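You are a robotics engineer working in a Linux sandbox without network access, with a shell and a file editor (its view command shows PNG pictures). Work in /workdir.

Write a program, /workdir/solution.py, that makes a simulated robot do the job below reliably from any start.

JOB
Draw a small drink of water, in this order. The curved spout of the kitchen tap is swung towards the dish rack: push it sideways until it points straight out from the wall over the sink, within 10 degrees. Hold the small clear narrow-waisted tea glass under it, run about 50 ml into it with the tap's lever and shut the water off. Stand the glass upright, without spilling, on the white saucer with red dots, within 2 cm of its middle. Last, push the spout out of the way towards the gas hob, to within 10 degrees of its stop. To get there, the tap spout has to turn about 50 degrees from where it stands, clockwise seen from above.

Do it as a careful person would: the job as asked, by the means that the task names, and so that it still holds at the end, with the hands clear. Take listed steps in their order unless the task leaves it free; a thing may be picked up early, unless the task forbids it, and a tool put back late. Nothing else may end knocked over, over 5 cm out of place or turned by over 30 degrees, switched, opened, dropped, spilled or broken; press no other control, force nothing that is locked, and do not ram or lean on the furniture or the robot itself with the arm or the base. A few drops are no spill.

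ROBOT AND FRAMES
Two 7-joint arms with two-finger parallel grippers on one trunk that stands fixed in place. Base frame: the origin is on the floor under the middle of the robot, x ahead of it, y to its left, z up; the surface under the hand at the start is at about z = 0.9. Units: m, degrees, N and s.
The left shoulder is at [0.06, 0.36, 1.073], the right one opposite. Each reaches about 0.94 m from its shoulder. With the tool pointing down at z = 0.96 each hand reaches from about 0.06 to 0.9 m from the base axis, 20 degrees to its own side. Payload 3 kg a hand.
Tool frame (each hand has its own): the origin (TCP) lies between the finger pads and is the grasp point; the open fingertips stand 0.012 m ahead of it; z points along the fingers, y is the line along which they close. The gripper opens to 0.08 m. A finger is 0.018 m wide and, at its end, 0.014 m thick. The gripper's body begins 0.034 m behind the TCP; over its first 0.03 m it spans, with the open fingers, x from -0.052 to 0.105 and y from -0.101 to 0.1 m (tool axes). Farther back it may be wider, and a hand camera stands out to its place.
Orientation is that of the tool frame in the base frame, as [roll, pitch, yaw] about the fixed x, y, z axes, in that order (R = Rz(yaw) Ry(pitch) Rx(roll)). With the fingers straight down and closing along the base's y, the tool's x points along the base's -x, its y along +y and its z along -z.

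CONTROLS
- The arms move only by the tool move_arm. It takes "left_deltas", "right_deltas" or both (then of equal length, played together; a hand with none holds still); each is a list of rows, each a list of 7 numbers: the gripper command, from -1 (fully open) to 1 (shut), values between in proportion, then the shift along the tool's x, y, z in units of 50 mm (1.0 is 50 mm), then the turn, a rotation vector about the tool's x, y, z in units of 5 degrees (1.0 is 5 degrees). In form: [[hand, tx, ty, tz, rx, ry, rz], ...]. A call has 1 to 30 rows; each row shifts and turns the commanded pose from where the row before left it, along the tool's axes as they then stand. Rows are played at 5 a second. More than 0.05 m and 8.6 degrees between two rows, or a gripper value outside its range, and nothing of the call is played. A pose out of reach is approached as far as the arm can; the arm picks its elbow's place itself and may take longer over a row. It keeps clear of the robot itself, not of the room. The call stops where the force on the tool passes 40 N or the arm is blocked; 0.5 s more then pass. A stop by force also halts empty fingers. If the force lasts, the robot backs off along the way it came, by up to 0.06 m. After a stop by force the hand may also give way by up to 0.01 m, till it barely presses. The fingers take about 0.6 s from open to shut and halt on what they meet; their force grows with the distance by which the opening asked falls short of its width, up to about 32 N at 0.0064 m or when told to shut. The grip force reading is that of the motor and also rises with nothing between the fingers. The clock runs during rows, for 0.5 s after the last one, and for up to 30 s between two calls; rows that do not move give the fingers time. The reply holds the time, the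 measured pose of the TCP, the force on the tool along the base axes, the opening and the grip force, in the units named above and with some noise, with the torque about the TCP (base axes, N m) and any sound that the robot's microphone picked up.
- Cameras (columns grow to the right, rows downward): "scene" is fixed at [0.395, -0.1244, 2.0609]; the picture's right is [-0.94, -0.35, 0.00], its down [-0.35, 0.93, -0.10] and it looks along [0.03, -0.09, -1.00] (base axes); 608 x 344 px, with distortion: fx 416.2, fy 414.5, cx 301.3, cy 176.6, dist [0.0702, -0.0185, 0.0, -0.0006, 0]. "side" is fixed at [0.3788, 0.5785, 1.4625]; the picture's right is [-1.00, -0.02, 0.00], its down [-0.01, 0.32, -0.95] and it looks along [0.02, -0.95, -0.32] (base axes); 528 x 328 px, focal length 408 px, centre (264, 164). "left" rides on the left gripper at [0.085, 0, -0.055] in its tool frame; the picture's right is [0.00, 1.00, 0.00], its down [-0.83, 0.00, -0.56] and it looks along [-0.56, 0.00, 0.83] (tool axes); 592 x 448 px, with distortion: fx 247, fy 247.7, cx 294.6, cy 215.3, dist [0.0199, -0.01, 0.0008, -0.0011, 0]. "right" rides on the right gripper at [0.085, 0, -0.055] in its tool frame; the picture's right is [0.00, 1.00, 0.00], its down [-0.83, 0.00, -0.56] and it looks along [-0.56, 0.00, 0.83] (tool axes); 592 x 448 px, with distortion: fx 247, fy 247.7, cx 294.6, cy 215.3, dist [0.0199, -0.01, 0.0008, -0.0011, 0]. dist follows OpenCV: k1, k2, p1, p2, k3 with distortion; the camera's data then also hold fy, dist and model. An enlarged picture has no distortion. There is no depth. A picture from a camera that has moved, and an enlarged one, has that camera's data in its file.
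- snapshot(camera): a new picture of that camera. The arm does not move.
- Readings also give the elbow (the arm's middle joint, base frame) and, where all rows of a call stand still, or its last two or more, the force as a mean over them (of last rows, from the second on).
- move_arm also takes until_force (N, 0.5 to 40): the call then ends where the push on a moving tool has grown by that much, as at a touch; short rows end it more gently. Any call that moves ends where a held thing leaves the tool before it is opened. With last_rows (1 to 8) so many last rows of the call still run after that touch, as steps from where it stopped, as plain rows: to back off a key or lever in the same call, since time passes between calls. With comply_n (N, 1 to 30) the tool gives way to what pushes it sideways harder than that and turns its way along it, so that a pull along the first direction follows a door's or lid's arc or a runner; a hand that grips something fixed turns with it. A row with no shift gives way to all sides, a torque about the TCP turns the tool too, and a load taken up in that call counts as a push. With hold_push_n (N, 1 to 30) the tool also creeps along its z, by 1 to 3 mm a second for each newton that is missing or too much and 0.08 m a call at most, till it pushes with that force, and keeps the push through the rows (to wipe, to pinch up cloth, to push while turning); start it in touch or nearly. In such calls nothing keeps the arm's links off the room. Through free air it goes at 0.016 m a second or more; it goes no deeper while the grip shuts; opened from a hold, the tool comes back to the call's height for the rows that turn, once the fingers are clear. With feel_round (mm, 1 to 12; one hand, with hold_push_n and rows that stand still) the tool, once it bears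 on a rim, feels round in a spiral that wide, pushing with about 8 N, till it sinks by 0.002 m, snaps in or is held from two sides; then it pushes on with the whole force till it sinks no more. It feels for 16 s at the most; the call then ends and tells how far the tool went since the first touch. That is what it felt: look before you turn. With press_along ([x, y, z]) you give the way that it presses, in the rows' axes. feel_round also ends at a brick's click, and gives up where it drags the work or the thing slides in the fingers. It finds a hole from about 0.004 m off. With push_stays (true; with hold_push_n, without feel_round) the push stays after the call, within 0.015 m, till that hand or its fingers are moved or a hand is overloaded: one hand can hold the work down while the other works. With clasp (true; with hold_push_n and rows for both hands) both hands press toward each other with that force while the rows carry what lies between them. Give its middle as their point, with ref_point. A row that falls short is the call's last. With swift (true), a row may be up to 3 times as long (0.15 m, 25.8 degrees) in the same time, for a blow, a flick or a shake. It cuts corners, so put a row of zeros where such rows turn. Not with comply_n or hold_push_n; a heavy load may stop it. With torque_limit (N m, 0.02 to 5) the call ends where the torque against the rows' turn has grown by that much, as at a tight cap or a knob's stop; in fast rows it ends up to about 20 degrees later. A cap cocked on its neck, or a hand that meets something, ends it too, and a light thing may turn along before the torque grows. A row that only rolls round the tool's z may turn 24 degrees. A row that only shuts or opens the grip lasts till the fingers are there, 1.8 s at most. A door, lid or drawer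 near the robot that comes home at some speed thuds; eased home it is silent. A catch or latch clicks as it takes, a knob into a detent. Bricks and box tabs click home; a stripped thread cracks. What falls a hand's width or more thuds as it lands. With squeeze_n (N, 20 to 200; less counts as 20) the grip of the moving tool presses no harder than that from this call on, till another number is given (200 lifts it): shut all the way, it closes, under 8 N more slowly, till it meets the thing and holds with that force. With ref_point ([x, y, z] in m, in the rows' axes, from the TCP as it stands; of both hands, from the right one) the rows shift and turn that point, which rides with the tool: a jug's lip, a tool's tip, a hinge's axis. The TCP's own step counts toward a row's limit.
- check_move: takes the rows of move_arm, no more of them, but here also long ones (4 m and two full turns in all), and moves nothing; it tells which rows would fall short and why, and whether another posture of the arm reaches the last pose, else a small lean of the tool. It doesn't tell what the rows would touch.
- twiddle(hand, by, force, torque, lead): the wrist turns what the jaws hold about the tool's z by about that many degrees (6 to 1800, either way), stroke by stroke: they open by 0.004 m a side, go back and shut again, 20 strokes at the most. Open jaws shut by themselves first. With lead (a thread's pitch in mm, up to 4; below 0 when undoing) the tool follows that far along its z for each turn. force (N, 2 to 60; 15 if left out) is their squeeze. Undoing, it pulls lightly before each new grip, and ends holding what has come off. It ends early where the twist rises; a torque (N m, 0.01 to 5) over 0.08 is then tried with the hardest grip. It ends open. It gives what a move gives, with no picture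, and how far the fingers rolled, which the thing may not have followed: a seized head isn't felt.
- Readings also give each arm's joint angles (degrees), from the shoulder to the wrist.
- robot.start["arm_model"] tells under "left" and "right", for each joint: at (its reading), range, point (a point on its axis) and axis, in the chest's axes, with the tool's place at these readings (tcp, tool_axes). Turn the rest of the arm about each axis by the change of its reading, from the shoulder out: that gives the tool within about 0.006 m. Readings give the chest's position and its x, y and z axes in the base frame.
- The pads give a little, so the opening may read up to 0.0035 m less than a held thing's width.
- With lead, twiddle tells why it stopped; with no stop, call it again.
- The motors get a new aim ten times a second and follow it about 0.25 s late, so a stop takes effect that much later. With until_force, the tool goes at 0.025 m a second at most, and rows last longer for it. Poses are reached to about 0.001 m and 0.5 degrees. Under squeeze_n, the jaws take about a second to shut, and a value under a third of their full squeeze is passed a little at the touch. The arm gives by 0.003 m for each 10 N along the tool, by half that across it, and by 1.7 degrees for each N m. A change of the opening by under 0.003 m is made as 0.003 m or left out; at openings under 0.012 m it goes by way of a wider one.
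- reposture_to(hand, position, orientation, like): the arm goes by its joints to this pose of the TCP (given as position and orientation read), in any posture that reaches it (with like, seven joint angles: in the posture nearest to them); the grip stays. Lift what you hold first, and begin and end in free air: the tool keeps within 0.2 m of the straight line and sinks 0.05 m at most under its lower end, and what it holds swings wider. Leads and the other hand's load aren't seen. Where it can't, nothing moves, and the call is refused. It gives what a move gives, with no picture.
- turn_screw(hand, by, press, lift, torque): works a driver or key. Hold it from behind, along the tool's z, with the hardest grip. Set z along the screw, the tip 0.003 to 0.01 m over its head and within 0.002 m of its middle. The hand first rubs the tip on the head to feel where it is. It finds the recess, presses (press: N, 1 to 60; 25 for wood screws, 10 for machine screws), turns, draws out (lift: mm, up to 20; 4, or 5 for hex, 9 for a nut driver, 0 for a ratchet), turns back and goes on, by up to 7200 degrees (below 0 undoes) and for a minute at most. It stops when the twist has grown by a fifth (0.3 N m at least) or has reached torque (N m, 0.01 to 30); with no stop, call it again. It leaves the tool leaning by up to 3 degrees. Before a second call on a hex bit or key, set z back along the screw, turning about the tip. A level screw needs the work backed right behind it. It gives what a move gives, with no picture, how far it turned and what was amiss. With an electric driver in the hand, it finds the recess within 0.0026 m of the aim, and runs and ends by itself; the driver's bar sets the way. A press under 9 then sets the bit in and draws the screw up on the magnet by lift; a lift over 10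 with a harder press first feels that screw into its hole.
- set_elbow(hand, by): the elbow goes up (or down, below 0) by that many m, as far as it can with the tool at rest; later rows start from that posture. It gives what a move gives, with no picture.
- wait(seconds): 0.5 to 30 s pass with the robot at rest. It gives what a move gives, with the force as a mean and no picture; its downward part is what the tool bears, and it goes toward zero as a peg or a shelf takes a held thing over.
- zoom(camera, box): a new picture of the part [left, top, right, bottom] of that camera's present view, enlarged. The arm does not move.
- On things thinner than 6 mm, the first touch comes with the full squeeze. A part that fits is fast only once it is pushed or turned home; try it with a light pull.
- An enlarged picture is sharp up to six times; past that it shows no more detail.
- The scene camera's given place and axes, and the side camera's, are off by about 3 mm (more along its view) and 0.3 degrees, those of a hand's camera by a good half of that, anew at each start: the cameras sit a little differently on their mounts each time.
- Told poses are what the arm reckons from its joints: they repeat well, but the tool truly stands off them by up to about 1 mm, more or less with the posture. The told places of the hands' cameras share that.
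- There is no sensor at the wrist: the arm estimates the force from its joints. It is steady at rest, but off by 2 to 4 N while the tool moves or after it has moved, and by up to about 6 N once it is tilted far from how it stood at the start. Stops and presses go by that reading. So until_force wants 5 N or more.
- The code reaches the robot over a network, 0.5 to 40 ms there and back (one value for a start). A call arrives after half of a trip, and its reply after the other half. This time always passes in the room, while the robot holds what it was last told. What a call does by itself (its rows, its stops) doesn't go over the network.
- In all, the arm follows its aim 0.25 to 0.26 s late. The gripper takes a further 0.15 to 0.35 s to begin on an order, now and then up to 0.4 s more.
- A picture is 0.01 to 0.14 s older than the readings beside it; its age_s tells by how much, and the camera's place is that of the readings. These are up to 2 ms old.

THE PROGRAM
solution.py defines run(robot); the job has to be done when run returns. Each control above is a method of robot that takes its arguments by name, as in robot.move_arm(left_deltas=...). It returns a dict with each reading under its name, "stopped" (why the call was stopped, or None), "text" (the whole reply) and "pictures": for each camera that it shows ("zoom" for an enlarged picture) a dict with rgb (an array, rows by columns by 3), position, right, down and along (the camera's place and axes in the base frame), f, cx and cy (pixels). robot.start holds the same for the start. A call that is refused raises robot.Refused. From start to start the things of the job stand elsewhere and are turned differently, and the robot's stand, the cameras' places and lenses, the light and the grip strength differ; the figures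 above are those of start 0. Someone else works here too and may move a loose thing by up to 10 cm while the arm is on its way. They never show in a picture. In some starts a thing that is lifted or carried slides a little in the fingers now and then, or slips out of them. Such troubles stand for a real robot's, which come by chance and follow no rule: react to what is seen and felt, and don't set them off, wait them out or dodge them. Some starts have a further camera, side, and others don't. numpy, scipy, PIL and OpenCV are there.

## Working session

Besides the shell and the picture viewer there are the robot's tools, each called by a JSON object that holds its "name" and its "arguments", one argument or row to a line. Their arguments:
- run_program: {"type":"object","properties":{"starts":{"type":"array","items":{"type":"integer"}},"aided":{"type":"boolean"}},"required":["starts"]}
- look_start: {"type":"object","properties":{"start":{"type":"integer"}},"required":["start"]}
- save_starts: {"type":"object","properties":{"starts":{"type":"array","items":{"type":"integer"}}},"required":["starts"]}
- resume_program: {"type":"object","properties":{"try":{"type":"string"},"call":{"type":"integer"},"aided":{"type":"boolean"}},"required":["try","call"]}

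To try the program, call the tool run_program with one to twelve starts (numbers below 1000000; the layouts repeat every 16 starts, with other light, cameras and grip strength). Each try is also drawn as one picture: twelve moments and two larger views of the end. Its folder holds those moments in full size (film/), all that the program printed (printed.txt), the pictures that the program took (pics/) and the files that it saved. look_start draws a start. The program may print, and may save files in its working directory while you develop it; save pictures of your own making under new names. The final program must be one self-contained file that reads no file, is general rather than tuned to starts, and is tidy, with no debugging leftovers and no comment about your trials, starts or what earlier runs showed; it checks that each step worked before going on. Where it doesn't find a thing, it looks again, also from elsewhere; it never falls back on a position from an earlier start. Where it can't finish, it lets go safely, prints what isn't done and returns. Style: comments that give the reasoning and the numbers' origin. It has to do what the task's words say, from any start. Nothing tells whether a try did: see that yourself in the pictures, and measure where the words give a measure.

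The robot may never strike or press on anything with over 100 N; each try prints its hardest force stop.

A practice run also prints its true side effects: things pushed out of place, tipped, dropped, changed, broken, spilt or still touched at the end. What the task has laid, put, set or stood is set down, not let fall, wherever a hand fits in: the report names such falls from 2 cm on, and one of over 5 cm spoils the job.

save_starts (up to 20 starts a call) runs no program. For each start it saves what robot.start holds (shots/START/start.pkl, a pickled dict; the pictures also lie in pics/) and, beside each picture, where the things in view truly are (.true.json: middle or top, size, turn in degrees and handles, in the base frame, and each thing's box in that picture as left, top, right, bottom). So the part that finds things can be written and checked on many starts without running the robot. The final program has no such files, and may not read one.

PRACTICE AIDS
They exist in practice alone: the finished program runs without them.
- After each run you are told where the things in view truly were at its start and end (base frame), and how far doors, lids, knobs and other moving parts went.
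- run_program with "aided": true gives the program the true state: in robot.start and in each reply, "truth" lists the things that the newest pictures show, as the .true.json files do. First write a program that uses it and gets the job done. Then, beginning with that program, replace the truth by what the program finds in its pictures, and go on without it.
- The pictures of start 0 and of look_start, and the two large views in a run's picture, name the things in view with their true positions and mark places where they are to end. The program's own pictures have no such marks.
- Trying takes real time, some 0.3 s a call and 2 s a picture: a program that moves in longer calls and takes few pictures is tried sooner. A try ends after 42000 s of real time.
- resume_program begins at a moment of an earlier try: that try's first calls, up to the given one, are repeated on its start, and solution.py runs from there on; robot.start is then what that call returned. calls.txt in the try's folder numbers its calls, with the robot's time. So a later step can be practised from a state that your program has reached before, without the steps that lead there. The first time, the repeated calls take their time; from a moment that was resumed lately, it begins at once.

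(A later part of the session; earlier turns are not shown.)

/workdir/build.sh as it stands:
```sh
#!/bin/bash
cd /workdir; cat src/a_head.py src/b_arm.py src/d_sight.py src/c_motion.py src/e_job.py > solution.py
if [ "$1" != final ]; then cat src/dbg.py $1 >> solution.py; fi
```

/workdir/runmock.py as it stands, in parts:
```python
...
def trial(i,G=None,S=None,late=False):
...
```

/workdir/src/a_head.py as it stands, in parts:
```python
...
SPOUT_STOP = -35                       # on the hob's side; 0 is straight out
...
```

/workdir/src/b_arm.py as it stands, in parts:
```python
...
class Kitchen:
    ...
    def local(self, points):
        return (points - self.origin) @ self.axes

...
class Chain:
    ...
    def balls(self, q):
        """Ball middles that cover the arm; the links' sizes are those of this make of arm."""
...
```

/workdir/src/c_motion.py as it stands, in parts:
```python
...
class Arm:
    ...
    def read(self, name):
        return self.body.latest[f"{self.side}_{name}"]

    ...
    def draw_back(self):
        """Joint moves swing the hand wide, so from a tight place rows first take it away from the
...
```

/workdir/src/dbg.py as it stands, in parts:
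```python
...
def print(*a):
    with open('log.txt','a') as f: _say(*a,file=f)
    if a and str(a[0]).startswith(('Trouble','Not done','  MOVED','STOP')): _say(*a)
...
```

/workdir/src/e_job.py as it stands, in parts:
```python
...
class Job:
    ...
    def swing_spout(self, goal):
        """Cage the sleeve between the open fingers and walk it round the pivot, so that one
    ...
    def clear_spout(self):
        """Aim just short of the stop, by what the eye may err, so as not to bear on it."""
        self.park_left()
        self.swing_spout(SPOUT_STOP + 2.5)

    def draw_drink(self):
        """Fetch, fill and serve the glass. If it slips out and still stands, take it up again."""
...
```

{"name": "run_program", "arguments": {
  "starts": [31,32,43,44,45,46],
  "aided": true
}}

```text
start 31: the program ran to its end; ended at 182 s after 136 calls; force stops 0; side effects: none; picture: runs/028_start31/film.png
truly, at the start (base frame, m): tap spout middle [0.638, -0.224, 1.117], turned to 50.0 degrees (shut -35.0, open 50.0); tea glass middle [0.201, -0.568, 0.943], turned 64.0 degrees; tea saucer middle [0.386, -0.415, 0.908], turned 126.0 degrees; serving spoon middle [0.53, -0.571, 1.005], turned 119.0 degrees; serving spoon middle [0.573, -0.574, 1.009], turned 34.0 degrees; glass wall cupboard door middle [0.478, -0.371, 1.754], turned to 0.0 degrees (shut 0.0, open 92.0)
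truly, at the end (base frame, m): tap spout middle [0.617, -0.101, 1.117], turned to -30.5 degrees (shut -35.0, open 50.0); tea glass middle [0.39, -0.416, 0.948], turned 93.0 degrees; tea saucer middle [0.386, -0.415, 0.908], turned 126.0 degrees; kitchen tap lever middle [0.644, -0.221, 0.967], turned to -0.0 degrees (shut 0.0, open 48.0); silk posy in foam middle [0.69, 0.11, 1.026], turned -90.0 degrees; lace pot middle [0.69, 0.108, 0.963], turned -90.0 degrees; soap pump middle [0.7, -0.305, 1.06], slid to -0.0 (shut 0.0, open 0.014); washing-up liquid dispenser middle [0.715, -0.305, 0.968], turned -90.0 degrees; sink caddy middle [0.715, -0.35, 0.927], turned -90.0 degrees; hob drawer middle [0.426, 0.329, 0.764], slid to 0.0 (shut 0.0, open 0.379); jar of pepper paste middle [0.58, -0.45, 0.95], turned -94.0 degrees
truly, parts that move: tap spout turns from -35 (shut) to 50 (open) degrees: 50 at the start, -30.5 to 50 on the way, -30.5 at the end; glass wall cupboard door turns from 0 (shut) to 92 (open) degrees: 0 at the start, 0 to 0 on the way, 0 at the end; hob spark button slides from 0 (shut) to 3 (open) mm: -0 at the start, -0 to -0 on the way, -0 at the end; front left hob knob turns from 0 (shut) to 160 (open) degrees: 0 at the start, 0 to 0 on the way, 0 at the end; back left hob knob turns from 0 (shut) to 160 (open) degrees: 0 at the start, 0 to 0 on the way, 0 at the end; front right hob knob turns from 0 (shut) to 160 (open) degrees: 0 at the start, 0 to 0 on the way, 0 at the end; back right hob knob turns from 0 (shut) to 160 (open) degrees: 0 at the start, 0 to 0 on the way, 0 at the end; hob drawer slides from 0 (shut) to 379 (open) mm: 0 at the start, 0 to 0 on the way, 0 at the end
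STOP deviates #24 [ -86.  -48.   26.  158.   17.   84. -194.]
STOP deviates #95 [-100.  -68.   30.  143.   28.  100.  -82.]

start 32: the program ran to its end; ended at 176 s after 132 calls; force stops 0; side effects: none; picture: runs/028_start32/film.png
truly, at the start (base frame, m): tap spout middle [0.638, -0.173, 1.117], turned to 50.0 degrees (shut -35.0, open 50.0); tea glass middle [0.407, -0.568, 0.943], turned 173.0 degrees; tea saucer middle [0.288, -0.326, 0.908], turned -161.0 degrees; glass wall cupboard door middle [0.478, -0.321, 1.754], turned to 0.0 degrees (shut 0.0, open 92.0); serving spoon middle [0.53, -0.521, 1.005], turned 119.0 degrees
truly, at the end (base frame, m): tap spout middle [0.617, -0.051, 1.117], turned to -30.5 degrees (shut -35.0, open 50.0); tea glass middle [0.291, -0.324, 0.948], turned -7.0 degrees; tea saucer middle [0.288, -0.326, 0.908], turned -161.0 degrees; kitchen tap lever middle [0.644, -0.17, 0.967], turned to -0.0 degrees (shut 0.0, open 48.0); silk posy in foam middle [0.69, 0.16, 1.026], turned -90.0 degrees; lace pot middle [0.69, 0.158, 0.963], turned -90.0 degrees; soap pump middle [0.7, -0.255, 1.06], slid to -0.0 (shut 0.0, open 0.014); washing-up liquid dispenser middle [0.715, -0.255, 0.968], turned -90.0 degrees; sink caddy middle [0.715, -0.3, 0.927], turned -90.0 degrees; jar of pepper paste middle [0.58, -0.4, 0.95], turned -94.0 degrees
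truly, parts that move: tap spout turns from -35 (shut) to 50 (open) degrees: 50 at the start, -30.5 to 50 on the way, -30.5 at the end; glass wall cupboard door turns from 0 (shut) to 92 (open) degrees: 0 at the start, 0 to 0 on the way, 0 at the end; front left hob knob turns from 0 (shut) to 160 (open) degrees: 0 at the start, 0 to 0 on the way, 0 at the end; back left hob knob turns from 0 (shut) to 160 (open) degrees: 0 at the start, 0 to 0 on the way, 0 at the end; hob spark button slides from 0 (shut) to 3 (open) mm: -0 at the start, -0 to -0 on the way, -0 at the end; front right hob knob turns from 0 (shut) to 160 (open) degrees: 0 at the start, 0 to 0 on the way, 0 at the end; back right hob knob turns from 0 (shut) to 160 (open) degrees: 0 at the start, 0 to 0 on the way, 0 at the end; soap pump slides from 0 (shut) to 14 (open) mm: -0 at the start, -0 to -0 on the way, -0 at the end

start 43: the program ran to its end; ended at 181 s after 133 calls; force stops 0; side effects: none; picture: runs/028_start43/film.png
truly, at the start (base frame, m): tap spout middle [0.638, -0.223, 1.117], turned to 50.0 degrees (shut -35.0, open 50.0); tea glass middle [0.29, -0.704, 0.943], turned 71.0 degrees; tea saucer middle [0.376, -0.46, 0.908], turned -67.0 degrees; glass wall cupboard door middle [0.478, -0.371, 1.754], turned to 0.0 degrees (shut 0.0, open 92.0)
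truly, at the end (base frame, m): tap spout middle [0.617, -0.101, 1.117], turned to -30.5 degrees (shut -35.0, open 50.0); tea glass middle [0.377, -0.455, 0.948], turned 101.0 degrees; tea saucer middle [0.376, -0.46, 0.908], turned -67.0 degrees; blue dish cloth middle [0.324, 0.167, 0.916], its own corners [[0.237, 0.197, 0.901], [0.285, 0.097, 0.902], [0.404, 0.079, 0.901], [0.364, 0.279, 0.924]], 51% lying open; front left hob knob middle [0.385, 0.325, 0.97], turned to 0.0 degrees (shut 0.0, open 160.0); hob spark button middle [0.305, 0.325, 0.964], slid to -0.0 (shut 0.0, open 0.003); kitchen tap lever middle [0.644, -0.22, 0.967], turned to -0.0 degrees (shut 0.0, open 48.0); silk posy in foam middle [0.69, 0.11, 1.026], turned -90.0 degrees; front right hob knob middle [0.555, 0.325, 0.97], turned to 0.0 degrees (shut 0.0, open 160.0); lace pot middle [0.69, 0.108, 0.963], turned -90.0 degrees; soap pump middle [0.7, -0.305, 1.06], slid to -0.0 (shut 0.0, open 0.014); back right hob knob middle [0.64, 0.325, 0.97], turned to 0.0 degrees (shut 0.0, open 160.0); washing-up liquid dispenser middle [0.715, -0.305, 0.968], turned -90.0 degrees; steel soup pot lid middle [0.405, 0.505, 1.089], turned -90.0 degrees; steel soup pot middle [0.405, 0.505, 1.027], turned -90.0 degrees; sink caddy middle [0.715, -0.35, 0.927], turned -90.0 degrees
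truly, parts that move: tap spout turns from -35 (shut) to 50 (open) degrees: 50 at the start, -30.5 to 50 on the way, -30.5 at the end; glass wall cupboard door turns from 0 (shut) to 92 (open) degrees: 0 at the start, 0 to 0 on the way, 0 at the end; hob spark button slides from 0 (shut) to 3 (open) mm: -0 at the start, -0 to -0 on the way, -0 at the end; front left hob knob turns from 0 (shut) to 160 (open) degrees: 0 at the start, 0 to 0 on the way, 0 at the end; back left hob knob turns from 0 (shut) to 160 (open) degrees: 0 at the start, 0 to 0 on the way, 0 at the end; front right hob knob turns from 0 (shut) to 160 (open) degrees: 0 at the start, 0 to 0 on the way, 0 at the end; back right hob knob turns from 0 (shut) to 160 (open) degrees: 0 at the start, 0 to 0 on the way, 0 at the end; soap pump slides from 0 (shut) to 14 (open) mm: -0 at the start, -0 to -0 on the way, -0 at the end

start 44: the program ran to its end; ended at 185 s after 141 calls; force stops 0; side effects: none; picture: runs/028_start44/film.png
truly, at the start (base frame, m): tap spout middle [0.788, -0.174, 1.117], turned to 50.0 degrees (shut -35.0, open 50.0); tea glass middle [0.538, -0.584, 0.943], turned -141.0 degrees; tea saucer middle [0.492, -0.417, 0.908], turned -150.0 degrees; glass wall cupboard door middle [0.628, -0.321, 1.754], turned to 0.0 degrees (shut 0.0, open 92.0)
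truly, at the end (base frame, m): tap spout middle [0.768, -0.051, 1.117], turned to -31.2 degrees (shut -35.0, open 50.0); tea glass middle [0.494, -0.417, 0.948], turned -51.0 degrees; tea saucer middle [0.492, -0.417, 0.908], turned -150.0 degrees; blue dish cloth middle [0.474, 0.217, 0.916], its own corners [[0.387, 0.247, 0.901], [0.435, 0.147, 0.902], [0.554, 0.129, 0.901], [0.514, 0.329, 0.924]], 51% lying open; back left hob knob middle [0.62, 0.375, 0.97], turned to 0.0 degrees (shut 0.0, open 160.0); silk posy in foam middle [0.84, 0.16, 1.026], turned -90.0 degrees; kitchen tap lever middle [0.794, -0.171, 0.967], turned to -0.0 degrees (shut 0.0, open 48.0); lace pot middle [0.84, 0.158, 0.963], turned -90.0 degrees; front right hob knob middle [0.705, 0.375, 0.97], turned to 0.0 degrees (shut 0.0, open 160.0); soap pump middle [0.85, -0.255, 1.06], slid to -0.0 (shut 0.0, open 0.014); back right hob knob middle [0.79, 0.375, 0.97], turned to 0.0 degrees (shut 0.0, open 160.0); washing-up liquid dispenser middle [0.865, -0.255, 0.968], turned -90.0 degrees; steel soup pot lid middle [0.555, 0.555, 1.089], turned -90.0 degrees; steel soup pot middle [0.555, 0.555, 1.027], turned -90.0 degrees; sink caddy middle [0.865, -0.3, 0.927], turned -90.0 degrees
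truly, parts that move: tap spout turns from -35 (shut) to 50 (open) degrees: 50 at the start, -31.2 to 50 on the way, -31.2 at the end; glass wall cupboard door turns from 0 (shut) to 92 (open) degrees: 0 at the start, 0 to 0 on the way, 0 at the end; hob spark button slides from 0 (shut) to 3 (open) mm: -0 at the start, -0 to -0 on the way, -0 at the end; front left hob knob turns from 0 (shut) to 160 (open) degrees: 0 at the start, 0 to 0 on the way, 0 at the end; back left hob knob turns from 0 (shut) to 160 (open) degrees: 0 at the start, 0 to 0 on the way, 0 at the end; front right hob knob turns from 0 (shut) to 160 (open) degrees: 0 at the start, 0 to 0 on the way, 0 at the end; back right hob knob turns from 0 (shut) to 160 (open) degrees: 0 at the start, 0 to 0 on the way, 0 at the end; hob drawer slides from 0 (shut) to 379 (open) mm: 0 at the start, 0 to 0 on the way, 0 at the end

start 45: the program ran to its end; ended at 174 s after 127 calls; force stops 0; side effects: none; picture: runs/028_start45/film.png
truly, at the start (base frame, m): tap spout middle [0.738, -0.223, 1.117], turned to 50.0 degrees (shut -35.0, open 50.0); tea glass middle [0.479, -0.438, 0.943], turned 112.0 degrees; tea saucer middle [0.409, -0.67, 0.908], turned 21.0 degrees; serving spoon middle [0.63, -0.571, 1.005], turned 119.0 degrees; glass wall cupboard door middle [0.578, -0.371, 1.754], turned to 0.0 degrees (shut 0.0, open 92.0); serving spoon middle [0.674, -0.574, 1.009], turned 34.0 degrees
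truly, at the end (base frame, m): tap spout middle [0.719, -0.099, 1.117], turned to -32.2 degrees (shut -35.0, open 50.0); tea glass middle [0.406, -0.67, 0.948], turned 146.0 degrees; tea saucer middle [0.409, -0.67, 0.908], turned 21.0 degrees; front left hob knob middle [0.485, 0.325, 0.97], turned to 0.0 degrees (shut 0.0, open 160.0); kitchen tap lever middle [0.744, -0.22, 0.968], turned to 0.1 degrees (shut 0.0, open 48.0); silk posy in foam middle [0.79, 0.11, 1.026], turned -90.0 degrees; lace pot middle [0.79, 0.108, 0.963], turned -90.0 degrees; soap pump middle [0.8, -0.305, 1.06], slid to -0.0 (shut 0.0, open 0.014); washing-up liquid dispenser middle [0.815, -0.305, 0.968], turned -90.0 degrees; steel soup pot lid middle [0.505, 0.505, 1.089], turned -90.0 degrees; steel soup pot middle [0.505, 0.505, 1.027], turned -90.0 degrees; sink caddy middle [0.815, -0.35, 0.927], turned -90.0 degrees; hob drawer middle [0.526, 0.329, 0.764], slid to 0.0 (shut 0.0, open 0.379)
truly, parts that move: tap spout turns from -35 (shut) to 50 (open) degrees: 50 at the start, -32.2 to 50 on the way, -32.2 at the end; glass wall cupboard door turns from 0 (shut) to 92 (open) degrees: 0 at the start, 0 to 0 on the way, 0 at the end; front left hob knob turns from 0 (shut) to 160 (open) degrees: 0 at the start, 0 to 0 on the way, 0 at the end; hob spark button slides from 0 (shut) to 3 (open) mm: -0 at the start, -0 to -0 on the way, -0 at the end; back left hob knob turns from 0 (shut) to 160 (open) degrees: 0 at the start, 0 to 0 on the way, 0 at the end; front right hob knob turns from 0 (shut) to 160 (open) degrees: 0 at the start, 0 to 0 on the way, 0 at the end; back right hob knob turns from 0 (shut) to 160 (open) degrees: 0 at the start, 0 to 0 on the way, 0 at the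 end; hob drawer slides from 0 (shut) to 379 (open) mm: 0 at the start, 0 to 0 on the way, 0 at the end

start 46: the program ran to its end; ended at 199 s after 148 calls; force stops 0; side effects: none; picture: runs/028_start46/film.png
truly, at the start (base frame, m): tap spout middle [0.788, -0.174, 1.117], turned to 50.0 degrees (shut -35.0, open 50.0); tea glass middle [0.426, -0.524, 0.943], turned -36.0 degrees; tea saucer middle [0.41, -0.278, 0.908], turned -141.0 degrees; serving spoon middle [0.68, -0.521, 1.005], turned 119.0 degrees; serving spoon middle [0.723, -0.524, 1.009], turned 34.0 degrees; serving spoon middle [0.701, -0.556, 1.003], turned -82.0 degrees; glass wall cupboard door middle [0.628, -0.321, 1.754], turned to 0.0 degrees (shut 0.0, open 92.0); cutlery cup middle [0.7, -0.535, 0.967], turned -90.0 degrees; jar of pepper paste middle [0.73, -0.4, 0.95], turned -94.0 degrees
truly, at the end (base frame, m): tap spout middle [0.767, -0.053, 1.117], turned to -29.8 degrees (shut -35.0, open 50.0); tea glass middle [0.412, -0.275, 0.948], turned 114.0 degrees; tea saucer middle [0.41, -0.278, 0.908], turned -141.0 degrees; blue dish cloth middle [0.474, 0.217, 0.916], its own corners [[0.387, 0.247, 0.901], [0.435, 0.147, 0.902], [0.554, 0.129, 0.901], [0.514, 0.329, 0.924]], 51% lying open; kitchen tap lever middle [0.794, -0.171, 0.967], turned to -0.0 degrees (shut 0.0, open 48.0); silk posy in foam middle [0.84, 0.16, 1.026], turned -90.0 degrees; front right hob knob middle [0.705, 0.375, 0.97], turned to 0.0 degrees (shut 0.0, open 160.0); lace pot middle [0.84, 0.158, 0.963], turned -90.0 degrees; soap pump middle [0.85, -0.255, 1.06], slid to -0.0 (shut 0.0, open 0.014); back right hob knob middle [0.79, 0.375, 0.97], turned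 to 0.0 degrees (shut 0.0, open 160.0); washing-up liquid dispenser middle [0.865, -0.255, 0.968], turned -90.0 degrees; steel soup pot lid middle [0.555, 0.555, 1.089], turned -90.0 degrees; steel soup pot middle [0.555, 0.555, 1.027], turned -90.0 degrees; sink caddy middle [0.865, -0.3, 0.927], turned -90.0 degrees; hob drawer middle [0.576, 0.379, 0.764], slid to 0.0 (shut 0.0, open 0.379); jar of pepper paste middle [0.73, -0.4, 0.95], turned -94.0 degrees
truly, parts that move: tap spout turns from -35 (shut) to 50 (open) degrees: 50 at the start, -29.8 to 50 on the way, -29.8 at the end; glass wall cupboard door turns from 0 (shut) to 92 (open) degrees: 0 at the start, 0 to 0 on the way, 0 at the end; hob spark button slides from 0 (shut) to 3 (open) mm: -0 at the start, -0 to -0 on the way, -0 at the end; front left hob knob turns from 0 (shut) to 160 (open) degrees: 0 at the start, 0 to 0 on the way, 0 at the end; back left hob knob turns from 0 (shut) to 160 (open) degrees: 0 at the start, 0 to 0 on the way, 0 at the end; front right hob knob turns from 0 (shut) to 160 (open) degrees: 0 at the start, 0 to 0 on the way, 0 at the end; back right hob knob turns from 0 (shut) to 160 (open) degrees: 0 at the start, 0 to 0 on the way, 0 at the end; soap pump slides from 0 (shut) to 14 (open) mm: -0 at the start, -0 to -0 on the way, -0 at the end
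STOP deviates #10 [-58.   1.  62. 128.  -2.  36. -27.]
```

```bash
cd /workdir && for s in 31 32 43 44 45 46; do echo == $s; grep -E "rising_level" runs/028_start$s/log.txt | tail -3 | cut -c1-100; grep -E "find_spout" runs/028_start$s/log.txt | cut -c1-60 | tr '\n' ' '; echo; done; grep -B3 -A4 "STOP deviates" runs/028_start31/log.txt runs/028_start46/log.txt | cut -c1-260
```

```text
== 31
   rising_level (105.8, 0.049, 39.1, 4.4) 0.00
   rising_level (106.9, 0.0555, 44.3, 4.4) 0.00
   rising_level (111.9, None, None, -0.0) 0.00
   find_spout ((49.875), None) 0.00    find_spout ((50.75), None) 0.00    find_spout ((50.375), 50.0) 0.00    find_spout ((0.375), 0.4) 0.00    find_spout ((-0.125), 0.4) 0.00    find_spout ((-31.25), -30.5) 0.00 
== 32
   rising_level (96.5, 0.0475, 38.0, 4.5) 0.00
   rising_level (97.6, 0.052, 41.4, 4.5) 0.00
   rising_level (102.7, None, None, -0.0) 0.00
   find_spout ((50.25), None) 0.00    find_spout ((50.5), None) 0.00    find_spout ((50.0), 50.0) 0.00    find_spout ((0.875), 0.9) 0.00    find_spout ((-0.125), 0.9) 0.00    find_spout ((-31.125), -30.5) 0.00 
== 43
   rising_level (102.3, 0.048, 38.3, 4.6) 0.00
   rising_level (103.3, 0.052, 41.4, 4.6) 0.00
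   rising_level (108.2, None, None, -0.0) 0.00
   find_spout ((52.0), None) 0.00    find_spout ((50.0), None) 0.00    find_spout ((49.25), 50.0) 0.00    find_spout ((0.0), 0.6) 0.00    find_spout ((-1.0), 0.6) 0.00    find_spout ((-32.0), -30.5) 0.00 
== 44
   rising_level (108.9, 0.0515, 41.0, 3.9) 0.00
   rising_level (109.9, 0.0565, 45.2, 3.9) 0.00
   rising_level (114.7, None, None, -0.0) 0.00
   find_spout (None, None) 0.00    find_spout ((50.0), None) 0.00    find_spout ((49.5), 50.0) 0.00    find_spout ((0.0), 1.1) 0.00    find_spout ((0.125), 1.1) 0.00    find_spout ((-32.5), -31.2) 0.00 
== 45
   rising_level (93.0, 0.049, 39.1, 5.2) 0.00
   rising_level (94.0, 0.0545, 43.4, 5.2) 0.00
   rising_level (98.6, None, None, 0.1) 0.00
   find_spout (None, None) 0.00    find_spout ((51.25), None) 0.00    find_spout ((50.25), 50.0) 0.00    find_spout ((0.5), 0.3) 0.00    find_spout ((0.0), 0.3) 0.00    find_spout ((-31.75), -32.2) 0.00 
== 46
   rising_level (118.3, 0.0545, 43.4, 3.5) 0.00
   rising_level (119.4, 0.0585, 47.0, 3.5) 0.00
   rising_level (123.8, None, None, -0.0) 0.00
   find_spout ((47.625), None) 0.00    find_spout ((50.875), None) 0.00    find_spout ((50.625), 50.0) 0.00    find_spout ((1.125), 1.1) 0.00    find_spout ((0.625), 1.1) 0.00    find_spout ((-30.5), -29.8) 0.00 
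runs/028_start31/log.txt-#22 37.8 repo r [0.2344, -0.56, 1.1219] F [-0.7, -0.7, -0.1] w 0.0499 0.0 q [-66, -51, 13, 152, 8, 86, -120] dq 0.6 ([0.201, -0.568, 0.943], 0)  
runs/028_start31/log.txt-#23 39.5 repo r [0.2205, -0.5665, 1.0856] F [-0.4, 1.8, -0.3] w 0.0499 0.1 q [-79, -50, 22, 155, 14, 86, -159] dq 2.7 ([0.201, -0.568, 0.943], 0)  
runs/028_start31/log.txt-#24 41.0 repo r [0.2018, -0.5699, 1.0482] F [1.9, 0.8, -0.5] w 0.0499 0.1 q [-80, -46, 21, 158, 13, 83, -191] dq 6.1 ([0.201, -0.568, 0.943], 0)  
runs/028_start31/log.txt:STOP deviates #24 [ -86.  -48.   26.  158.   17.   84. -194.]
runs/028_start31/log.txt-#25 41.7 move r [0.2015, -0.57, 1.0479] F [1.1, 1.7, -0.1] w 0.0499 0.1 q [-80, -46, 21, 158, 13, 83, -190]  ([0.201, -0.568, 0.943], 0)  
runs/028_start31/log.txt-#26 43.0 move r [0.2016, -0.5702, 1.0478] F [0.3, 0.7, 0.1] w 0.08 0.1 q [-80, -46, 21, 158, 13, 83, -190]  ([0.201, -0.568, 0.943], 0)  
runs/028_start31/log.txt-   fit_rim ((([ 0.2   , -0.5667,  0.9827]), 'err', ([-1. ,  1.3, -2.8])), 'tilt 0.6', 0) 0.00
runs/028_start31/log.txt-#28 45.9 move r [0.1997, -0.567, 1.0045] F [0.3, -0.6, -0.4] w 0.08 0.0 q [-79, -44, 23, 163, 15, 76, -190]  ([0.201, -0.568, 0.943], 0)  
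--
runs/028_start31/log.txt-== pass_to_right
runs/028_start31/log.txt-#94 122.0 repo r [0.3936, -0.4241, 1.1584] F [-1.3, 0.1, 1.7] w 0.0398 0.0 q [-78, -69, 38, 147, 52, 94, -84] dq 0.3 ([0.516, -0.154, 0.979], 1)  
runs/028_start31/log.txt-#95 123.6 repo r [0.2474, -0.5494, 1.1901] F [0.1, 0.4, 0.9] w 0.0398 0.0 q [-94, -65, 28, 144, 25, 97, -78] dq 6.2 ([0.516, -0.154, 0.979], 1)  
runs/028_start31/log.txt:STOP deviates #95 [-100.  -68.   30.  143.   28.  100.  -82.]
runs/028_start31/log.txt-#96 124.3 move r [0.249, -0.5495, 1.19] F [-1.5, 0.7, 1.1] w 0.0398 0.2 q [-94, -65, 28, 144, 25, 97, -78]  ([0.516, -0.154, 0.979], 1)  
runs/028_start31/log.txt-   find_saucer (([ 0.3871, -0.4193,  0.9   ]), 'err', ([ 1.1, -4.3, -0. ])) 0.00
runs/028_start31/log.txt-#98 128.9 move l [0.3925, -0.2006, 0.9988] F [-1.1, 0.9, -3.8] w 0.0382 30.3 q [15, 21, 38, 123, 118, 45, -153]  ([0.394, -0.202, 0.993], 1)  
runs/028_start31/log.txt-#99 131.9 repo r [0.3318, -0.3909, 1.0846] F [0.2, -1.2, -0.6] w 0.0398 0.1 q [-69, -77, 50, 152, 36, 98, -107] dq 3.0 ([0.394, -0.202, 0.993], 1)  
--
runs/028_start46/log.txt-#8 18.2 repo r [0.5267, -0.3999, 1.2856] F [-0.7, 0.0, 0.1] w 0.0502 0.0 q [-19, -24, 15, 115, -6, 76, -2] dq 1.1 ([0.426, -0.524, 0.943], 0)  
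runs/028_start46/log.txt-#9 19.5 repo r [0.5309, -0.4108, 1.2078] F [-1.4, 1.2, 0.0] w 0.0502 0.0 q [-37, -33, 33, 134, -12, 52, 0] dq 1.5 ([0.426, -0.524, 0.943], 0)  
runs/028_start46/log.txt-#10 21.1 repo r [0.6362, -0.3197, 1.0409] F [0.1, -0.4, 0.2] w 0.0502 0.1 q [-50, 0, 55, 128, -2, 36, -27] dq 7.5 ([0.426, -0.524, 0.943], 0)  
runs/028_start46/log.txt:STOP deviates #10 [-58.   1.  62. 128.  -2.  36. -27.]
runs/028_start46/log.txt-#11 22.8 repo r [0.7045, -0.2668, 1.1471] F [0.6, 0.3, 0.1] w 0.0502 0.1 q [-79, 35, 92, 122, 5, 20, -53] dq 2.4 ([0.426, -0.524, 0.943], 0)  
runs/028_start46/log.txt-#12 23.6 move r [0.7051, -0.2668, 1.1473] F [0.4, 0.3, -0.7] w 0.0502 0.0 q [-79, 35, 92, 121, 5, 20, -53]  ([0.426, -0.524, 0.943], 0)  
runs/028_start46/log.txt-   find_spout ((50.625), 50.0) 0.00
runs/028_start46/log.txt-#14 26.8 move r [0.7354, -0.2318, 1.1097] F [-0.3, -0.3, -0.1] w 0.0502 0.0 q [-64, 37, 79, 117, 4, 15, -52]  ([0.426, -0.524, 0.943], 0)  
```

View /workdir/runs/028_start43/film.png

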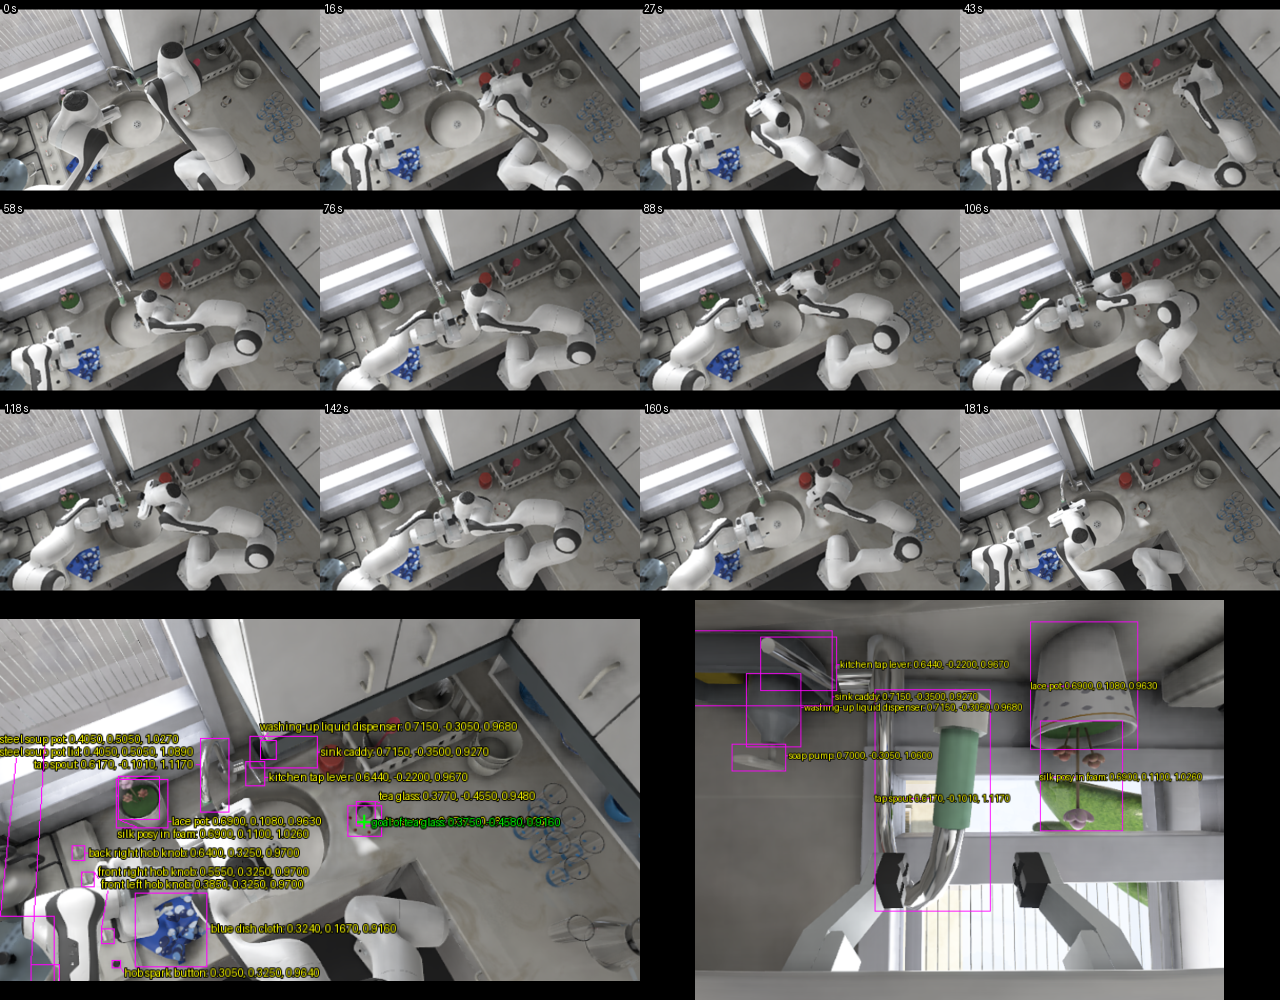

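```bash
cd /workdir && python3 - <<'E'
p='src/e_job.py'
s=open(p).read()
s=s.replace('''        self.swing_spout(SPOUT_STOP + 2.5)
''','''        self.swing_spout(SPOUT_STOP + 2.5)
        self.right.draw_back()
''')
open(p,'w').write(s)
E
./build.sh; cat runmock.py; cat t37.py; OMP_NUM_THREADS=1 python3 runmock.py 0 3 7 11 2>&1 | tail -12; ls runs/028_start43 runs/028_start43/pics | head -60; head -20 runs/028_start43/calls.txt | cut -c1-150
```

```text
import sys,time,io,contextlib,traceback
import numpy as np
from mock import Mock
src=''.join(open('src/'+f).read() for f in('a_head.py','b_arm.py','d_sight.py','c_motion.py','e_job.py'))
def trial(i,G=None,S=None,late=False):
    ns={}; exec(src,ns); m=Mock(i,ns); th=m.th; UP=ns['UP']
    W={'spout':50.,'rim':np.r_[th['tea glass']['centre'][:2],0.986],'saucer':np.r_[th['tea saucer']['centre'][:2],0.9]}
    T=np.array(th['tap spout']['pivot'][:2])
    if not late:
        if G is not None: W['rim'][:2]=T+G
        if S is not None: W['saucer'][:2]=T+S
    else:
        tb=ns['Job'].take_by_rim; sv=ns['Job'].serve; first=[1]
        def tbr(s,*a):
            if first: first.pop(); W['rim']=np.r_[T+G,0.986]
            return tb(s,*a)
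        def srv(s): W['saucer']=np.r_[T+S,0.9]; sv(s)
        ns['Job'].take_by_rim=tbr; ns['Job'].serve=srv
    J=ns['Job']; jobs=[]; log=[]
    def fk(s): s.kitchen=s.body.kitchen=ns['Kitchen'](T,0); s.kitchen.spout_angle=50; jobs.append(s)
    J.find_kitchen=fk; ns['Body'].look=lambda s,a:type('P',(),{'place':np.zeros(3)})()
    def spout(p,k):
        if len(log) and log[-1][0]=='spoutpush': W['spout']=log[-1][1]
        return W['spout']
    play=ns['Arm'].play
    def pl(s,poses,**o):
        r=play(s,poses,**o); j=jobs[0]
        if s.side=='right' and abs(s.aim[0][2]-1.11)<1e-6 and abs(np.linalg.norm(s.aim[0][:2]-T)-0.171)<1e-4:
            d=T-s.aim[0][:2]; W['spout']=np.degrees(np.arctan2(d[1],d[0]))
        if j.holder: W['rim']=j.glass()[0]
        if s.opening==0 and 'comply_n' in o: m.w[s.side]=0.014; s.body.latest=m.reply()
        return r
    ns['Arm'].play=pl
    ns['find_spout']=lambda p,k:W['spout']
    ns['find_rim']=lambda p,n,w:W['rim']; ns['fit_rim']=lambda p,n:(W['rim'],UP); ns['find_saucer']=lambda p,n,w:W['saucer']
    J.run_water=lambda s,*a:None; J.shut_water=lambda s,*a:None
    tv=ns['Arm'].travel; scores=[]
    def tr(s,ways,work='reach'):
        w=tv(s,ways,work); sc=s.rate(s.q[None],w,work)[0]; scores.append('%s%d:%d'%(s.side[0],[x is w for x in ways].index(True),sc*1000)); return w
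    ns['Arm'].travel=tr
    db=ns['Arm'].draw_back
    def dbk(s): r=db(s); scores.append('%s-back%s'%(s.side[0],'' if r else '!')); return r
    ns['Arm'].draw_back=dbk
    t=time.time(); out=io.StringIO()
    try:
        with contextlib.redirect_stdout(out): ns['run'](m)
        res='ok'
    except Exception as e: res=repr(e)+str([f.name for f in traceback.extract_tb(e.__traceback__)][2:])
    txt=[l for l in out.getvalue().split('\n') if 'not done' in l.lower()]
    # least room to the big furniture (cupboards, wall, window, shelf) in joint moves and in rows
    F=ns['FURNITURE'][[1,2,3,4,16,17]]; low={}
    for h,kind,q in m.trace:
        c=m.c[h]; p=jobs[0].kitchen.local(c.balls(q[h][None])[0,:c.MOVING])
        d=np.linalg.norm(p[:,None]-np.clip(p[:,None],F[:,::2],F[:,1::2]),axis=2)-c.RADII[:c.MOVING,None]
        low[kind]=min(low.get(kind,(999,)),(int(d.min()*1000),h[0],int(d.min(0).argmin())))
    scores.append(str(list(low.items())))
    print(i,G,S,res,txt or '','cpu %.1f'%(time.time()-t),'t %.0f'%m.t,'calls',m.n,'rep',m.nrep,'etz %.3f'%m.etz,' '.join(scores),flush=True)
    return m
if __name__=='__main__':
    for i in map(int,sys.argv[1:]): trial(i)
from rec import *
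import sys
v=list(records(sys.argv[1],'unroll_glass')); out=[]
for i in map(int,sys.argv[2:]):
    path,p,r=v[i]
    a=np.uint8(np.clip(p.rgb*130,0,255))[...,::-1].copy()
    for h in (0,0.05,0.0625): 
        for u in p.project(r['args'][0]+(h-RIM_H)*UP+np.interp(h,GLASS_HEIGHTS,GLASS_RADII)*circle(30)): cv2.circle(a,tuple(np.int32(u+.5).tolist()),0,(255,0,0))
    a=cv2.resize(a[130:430,195:395],None,fx=1.25,fy=1.25); cv2.putText(a,'%.1f %s'%(r['t'],r['lever']),(3,14),0,0.5,(0,255,255)); out.append(a)
n=len(out)//2
cv2.imwrite('v/m.png',np.vstack([np.hstack(out[:n]),np.hstack(out[n:])]))
0 None None ok  cpu 7.4 t 136 calls 82 rep 28 etz 0.049 l0:25 r-back r3:34 r2:34 r1:29 l0:15 r0:33 r0:25 r0:34 r13:19 l0:25 r4:33 r-back [('joint', (21, 'l', 4)), ('row', (21, 'l', 4))]
3 None None ok  cpu 7.4 t 137 calls 84 rep 29 etz 0.062 l1:34 r-back r4:34 r0:36 r3:33 l0:16 r0:35 r0:25 r0:36 r0:35 l1:34 r4:34 r-back [('joint', (31, 'r', 1)), ('row', (31, 'r', 1))]
7 None None ok  cpu 6.9 t 144 calls 87 rep 33 etz 0.063 l1:33 r-back r2:34 r0:35 r5:32 l0:16 r0:34 r0:25 r0:35 r13:33 l1:33 r4:33 r-back [('joint', (32, 'r', 1)), ('row', (31, 'r', 1))]
11 None None ok  cpu 7.2 t 146 calls 88 rep 32 etz 0.040 l-back l0:24 r-back r3:33 r2:35 r2:22 l0:16 r0:33 r0:25 r0:35 r6:33 l0:24 r4:33 r-back [('row', (-18, 'r', 1)), ('joint', (21, 'l', 4))]
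runs/028_start43:
calls.txt
film
film.png
log.txt
pics
printed.txt
sight.jsonl
solution.py

runs/028_start43/pics:
000_left.json
000_left.png
000_right.json
000_right.png
000_scene.json
000_scene.png
000_side.json
000_side.png
016_right.json
016_right.png
022_right.json
022_right.png
027_right.json
027_right.png
035_right.json
035_right.png
037_right.json
037_right.png
039_right.json
039_right.png
043_right.json
043_right.png
047_right.json
047_right.png
054_right.json
054_right.png
056_left.json
056_left.png
062_right.json
062_right.png
069_right.json
069_right.png
080_left.json
080_left.png
082_left.json
082_left.png
084_left.json
084_left.png
086_left.json
086_left.png
088_left.json
088_left.png
091_left.json
091_left.png
093_left.json
093_left.png
095_left.json
095_left.png
097_left.json
1 1.7 s move_arm
2 3.5 s reposture_to
3 5.2 s reposture_to
4 7.0 s reposture_to
5 8.7 s reposture_to
6 9.4 s move_arm
7 10.9 s move_arm
8 12.4 s move_arm
9 14.7 s reposture_to
10 16.0 s reposture_to
11 17.7 s reposture_to
12 18.4 s move_arm
13 18.4 s snapshot
14 21.6 s move_arm
15 26.8 s move_arm
16 28.6 s move_arm
17 28.6 s snapshot
18 30.5 s reposture_to
19 32.1 s reposture_to
20 32.8 s move_arm
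```

```bash
cd /workdir && cat > t63.py <<'E'
import sys,numpy as np,runmock as R
for i in map(int,sys.argv[1:]):
    m=R.trial(i)
    ns={}; exec(R.src,ns)
    T=np.array(m.th['tap spout']['pivot'][:2]); k=ns['Kitchen'](T,0)
    F=ns['FURNITURE'][[2]]; c=m.c['right']; out=[]
    for j,(h,kind,q) in enumerate(m.trace):
        p=k.local(c.balls(q['right'][None])[0,:c.MOVING])
        d=np.linalg.norm(p[:,None]-np.clip(p[:,None],F[:,::2],F[:,1::2]),axis=2)-c.RADII[:c.MOVING,None]
        if d.min()<0.01 and h=='right': out.append((j,kind,int(d.min()*1000),int(d.argmin())))
    print(len(m.trace),out)
E
OMP_NUM_THREADS=1 python3 t63.py 11 | cut -c1-400
```

```text
11 None None ok  cpu 7.6 t 146 calls 88 rep 32 etz 0.040 l-back l0:24 r-back r3:33 r2:35 r2:22 l0:16 r0:33 r0:25 r0:35 r6:33 l0:24 r4:33 r-back [('row', (-18, 'r', 1)), ('joint', (21, 'l', 4))]
562 [(34, 'row', -18, 20), (35, 'row', -18, 20), (36, 'row', -13, 20), (37, 'row', 6, 21)]
```

```bash
cd /workdir && ./build.sh final && wc -l solution.py && python3 -m pyflakes solution.py 2>&1 | head; grep -nE "truth|open\(|debug|start [0-9]|trial" solution.py; awk 'length>105' solution.py | wc -l; python3 -c "import solution"
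```

```text
1256 solution.py
python3.13: No module named pyflakes
0
```

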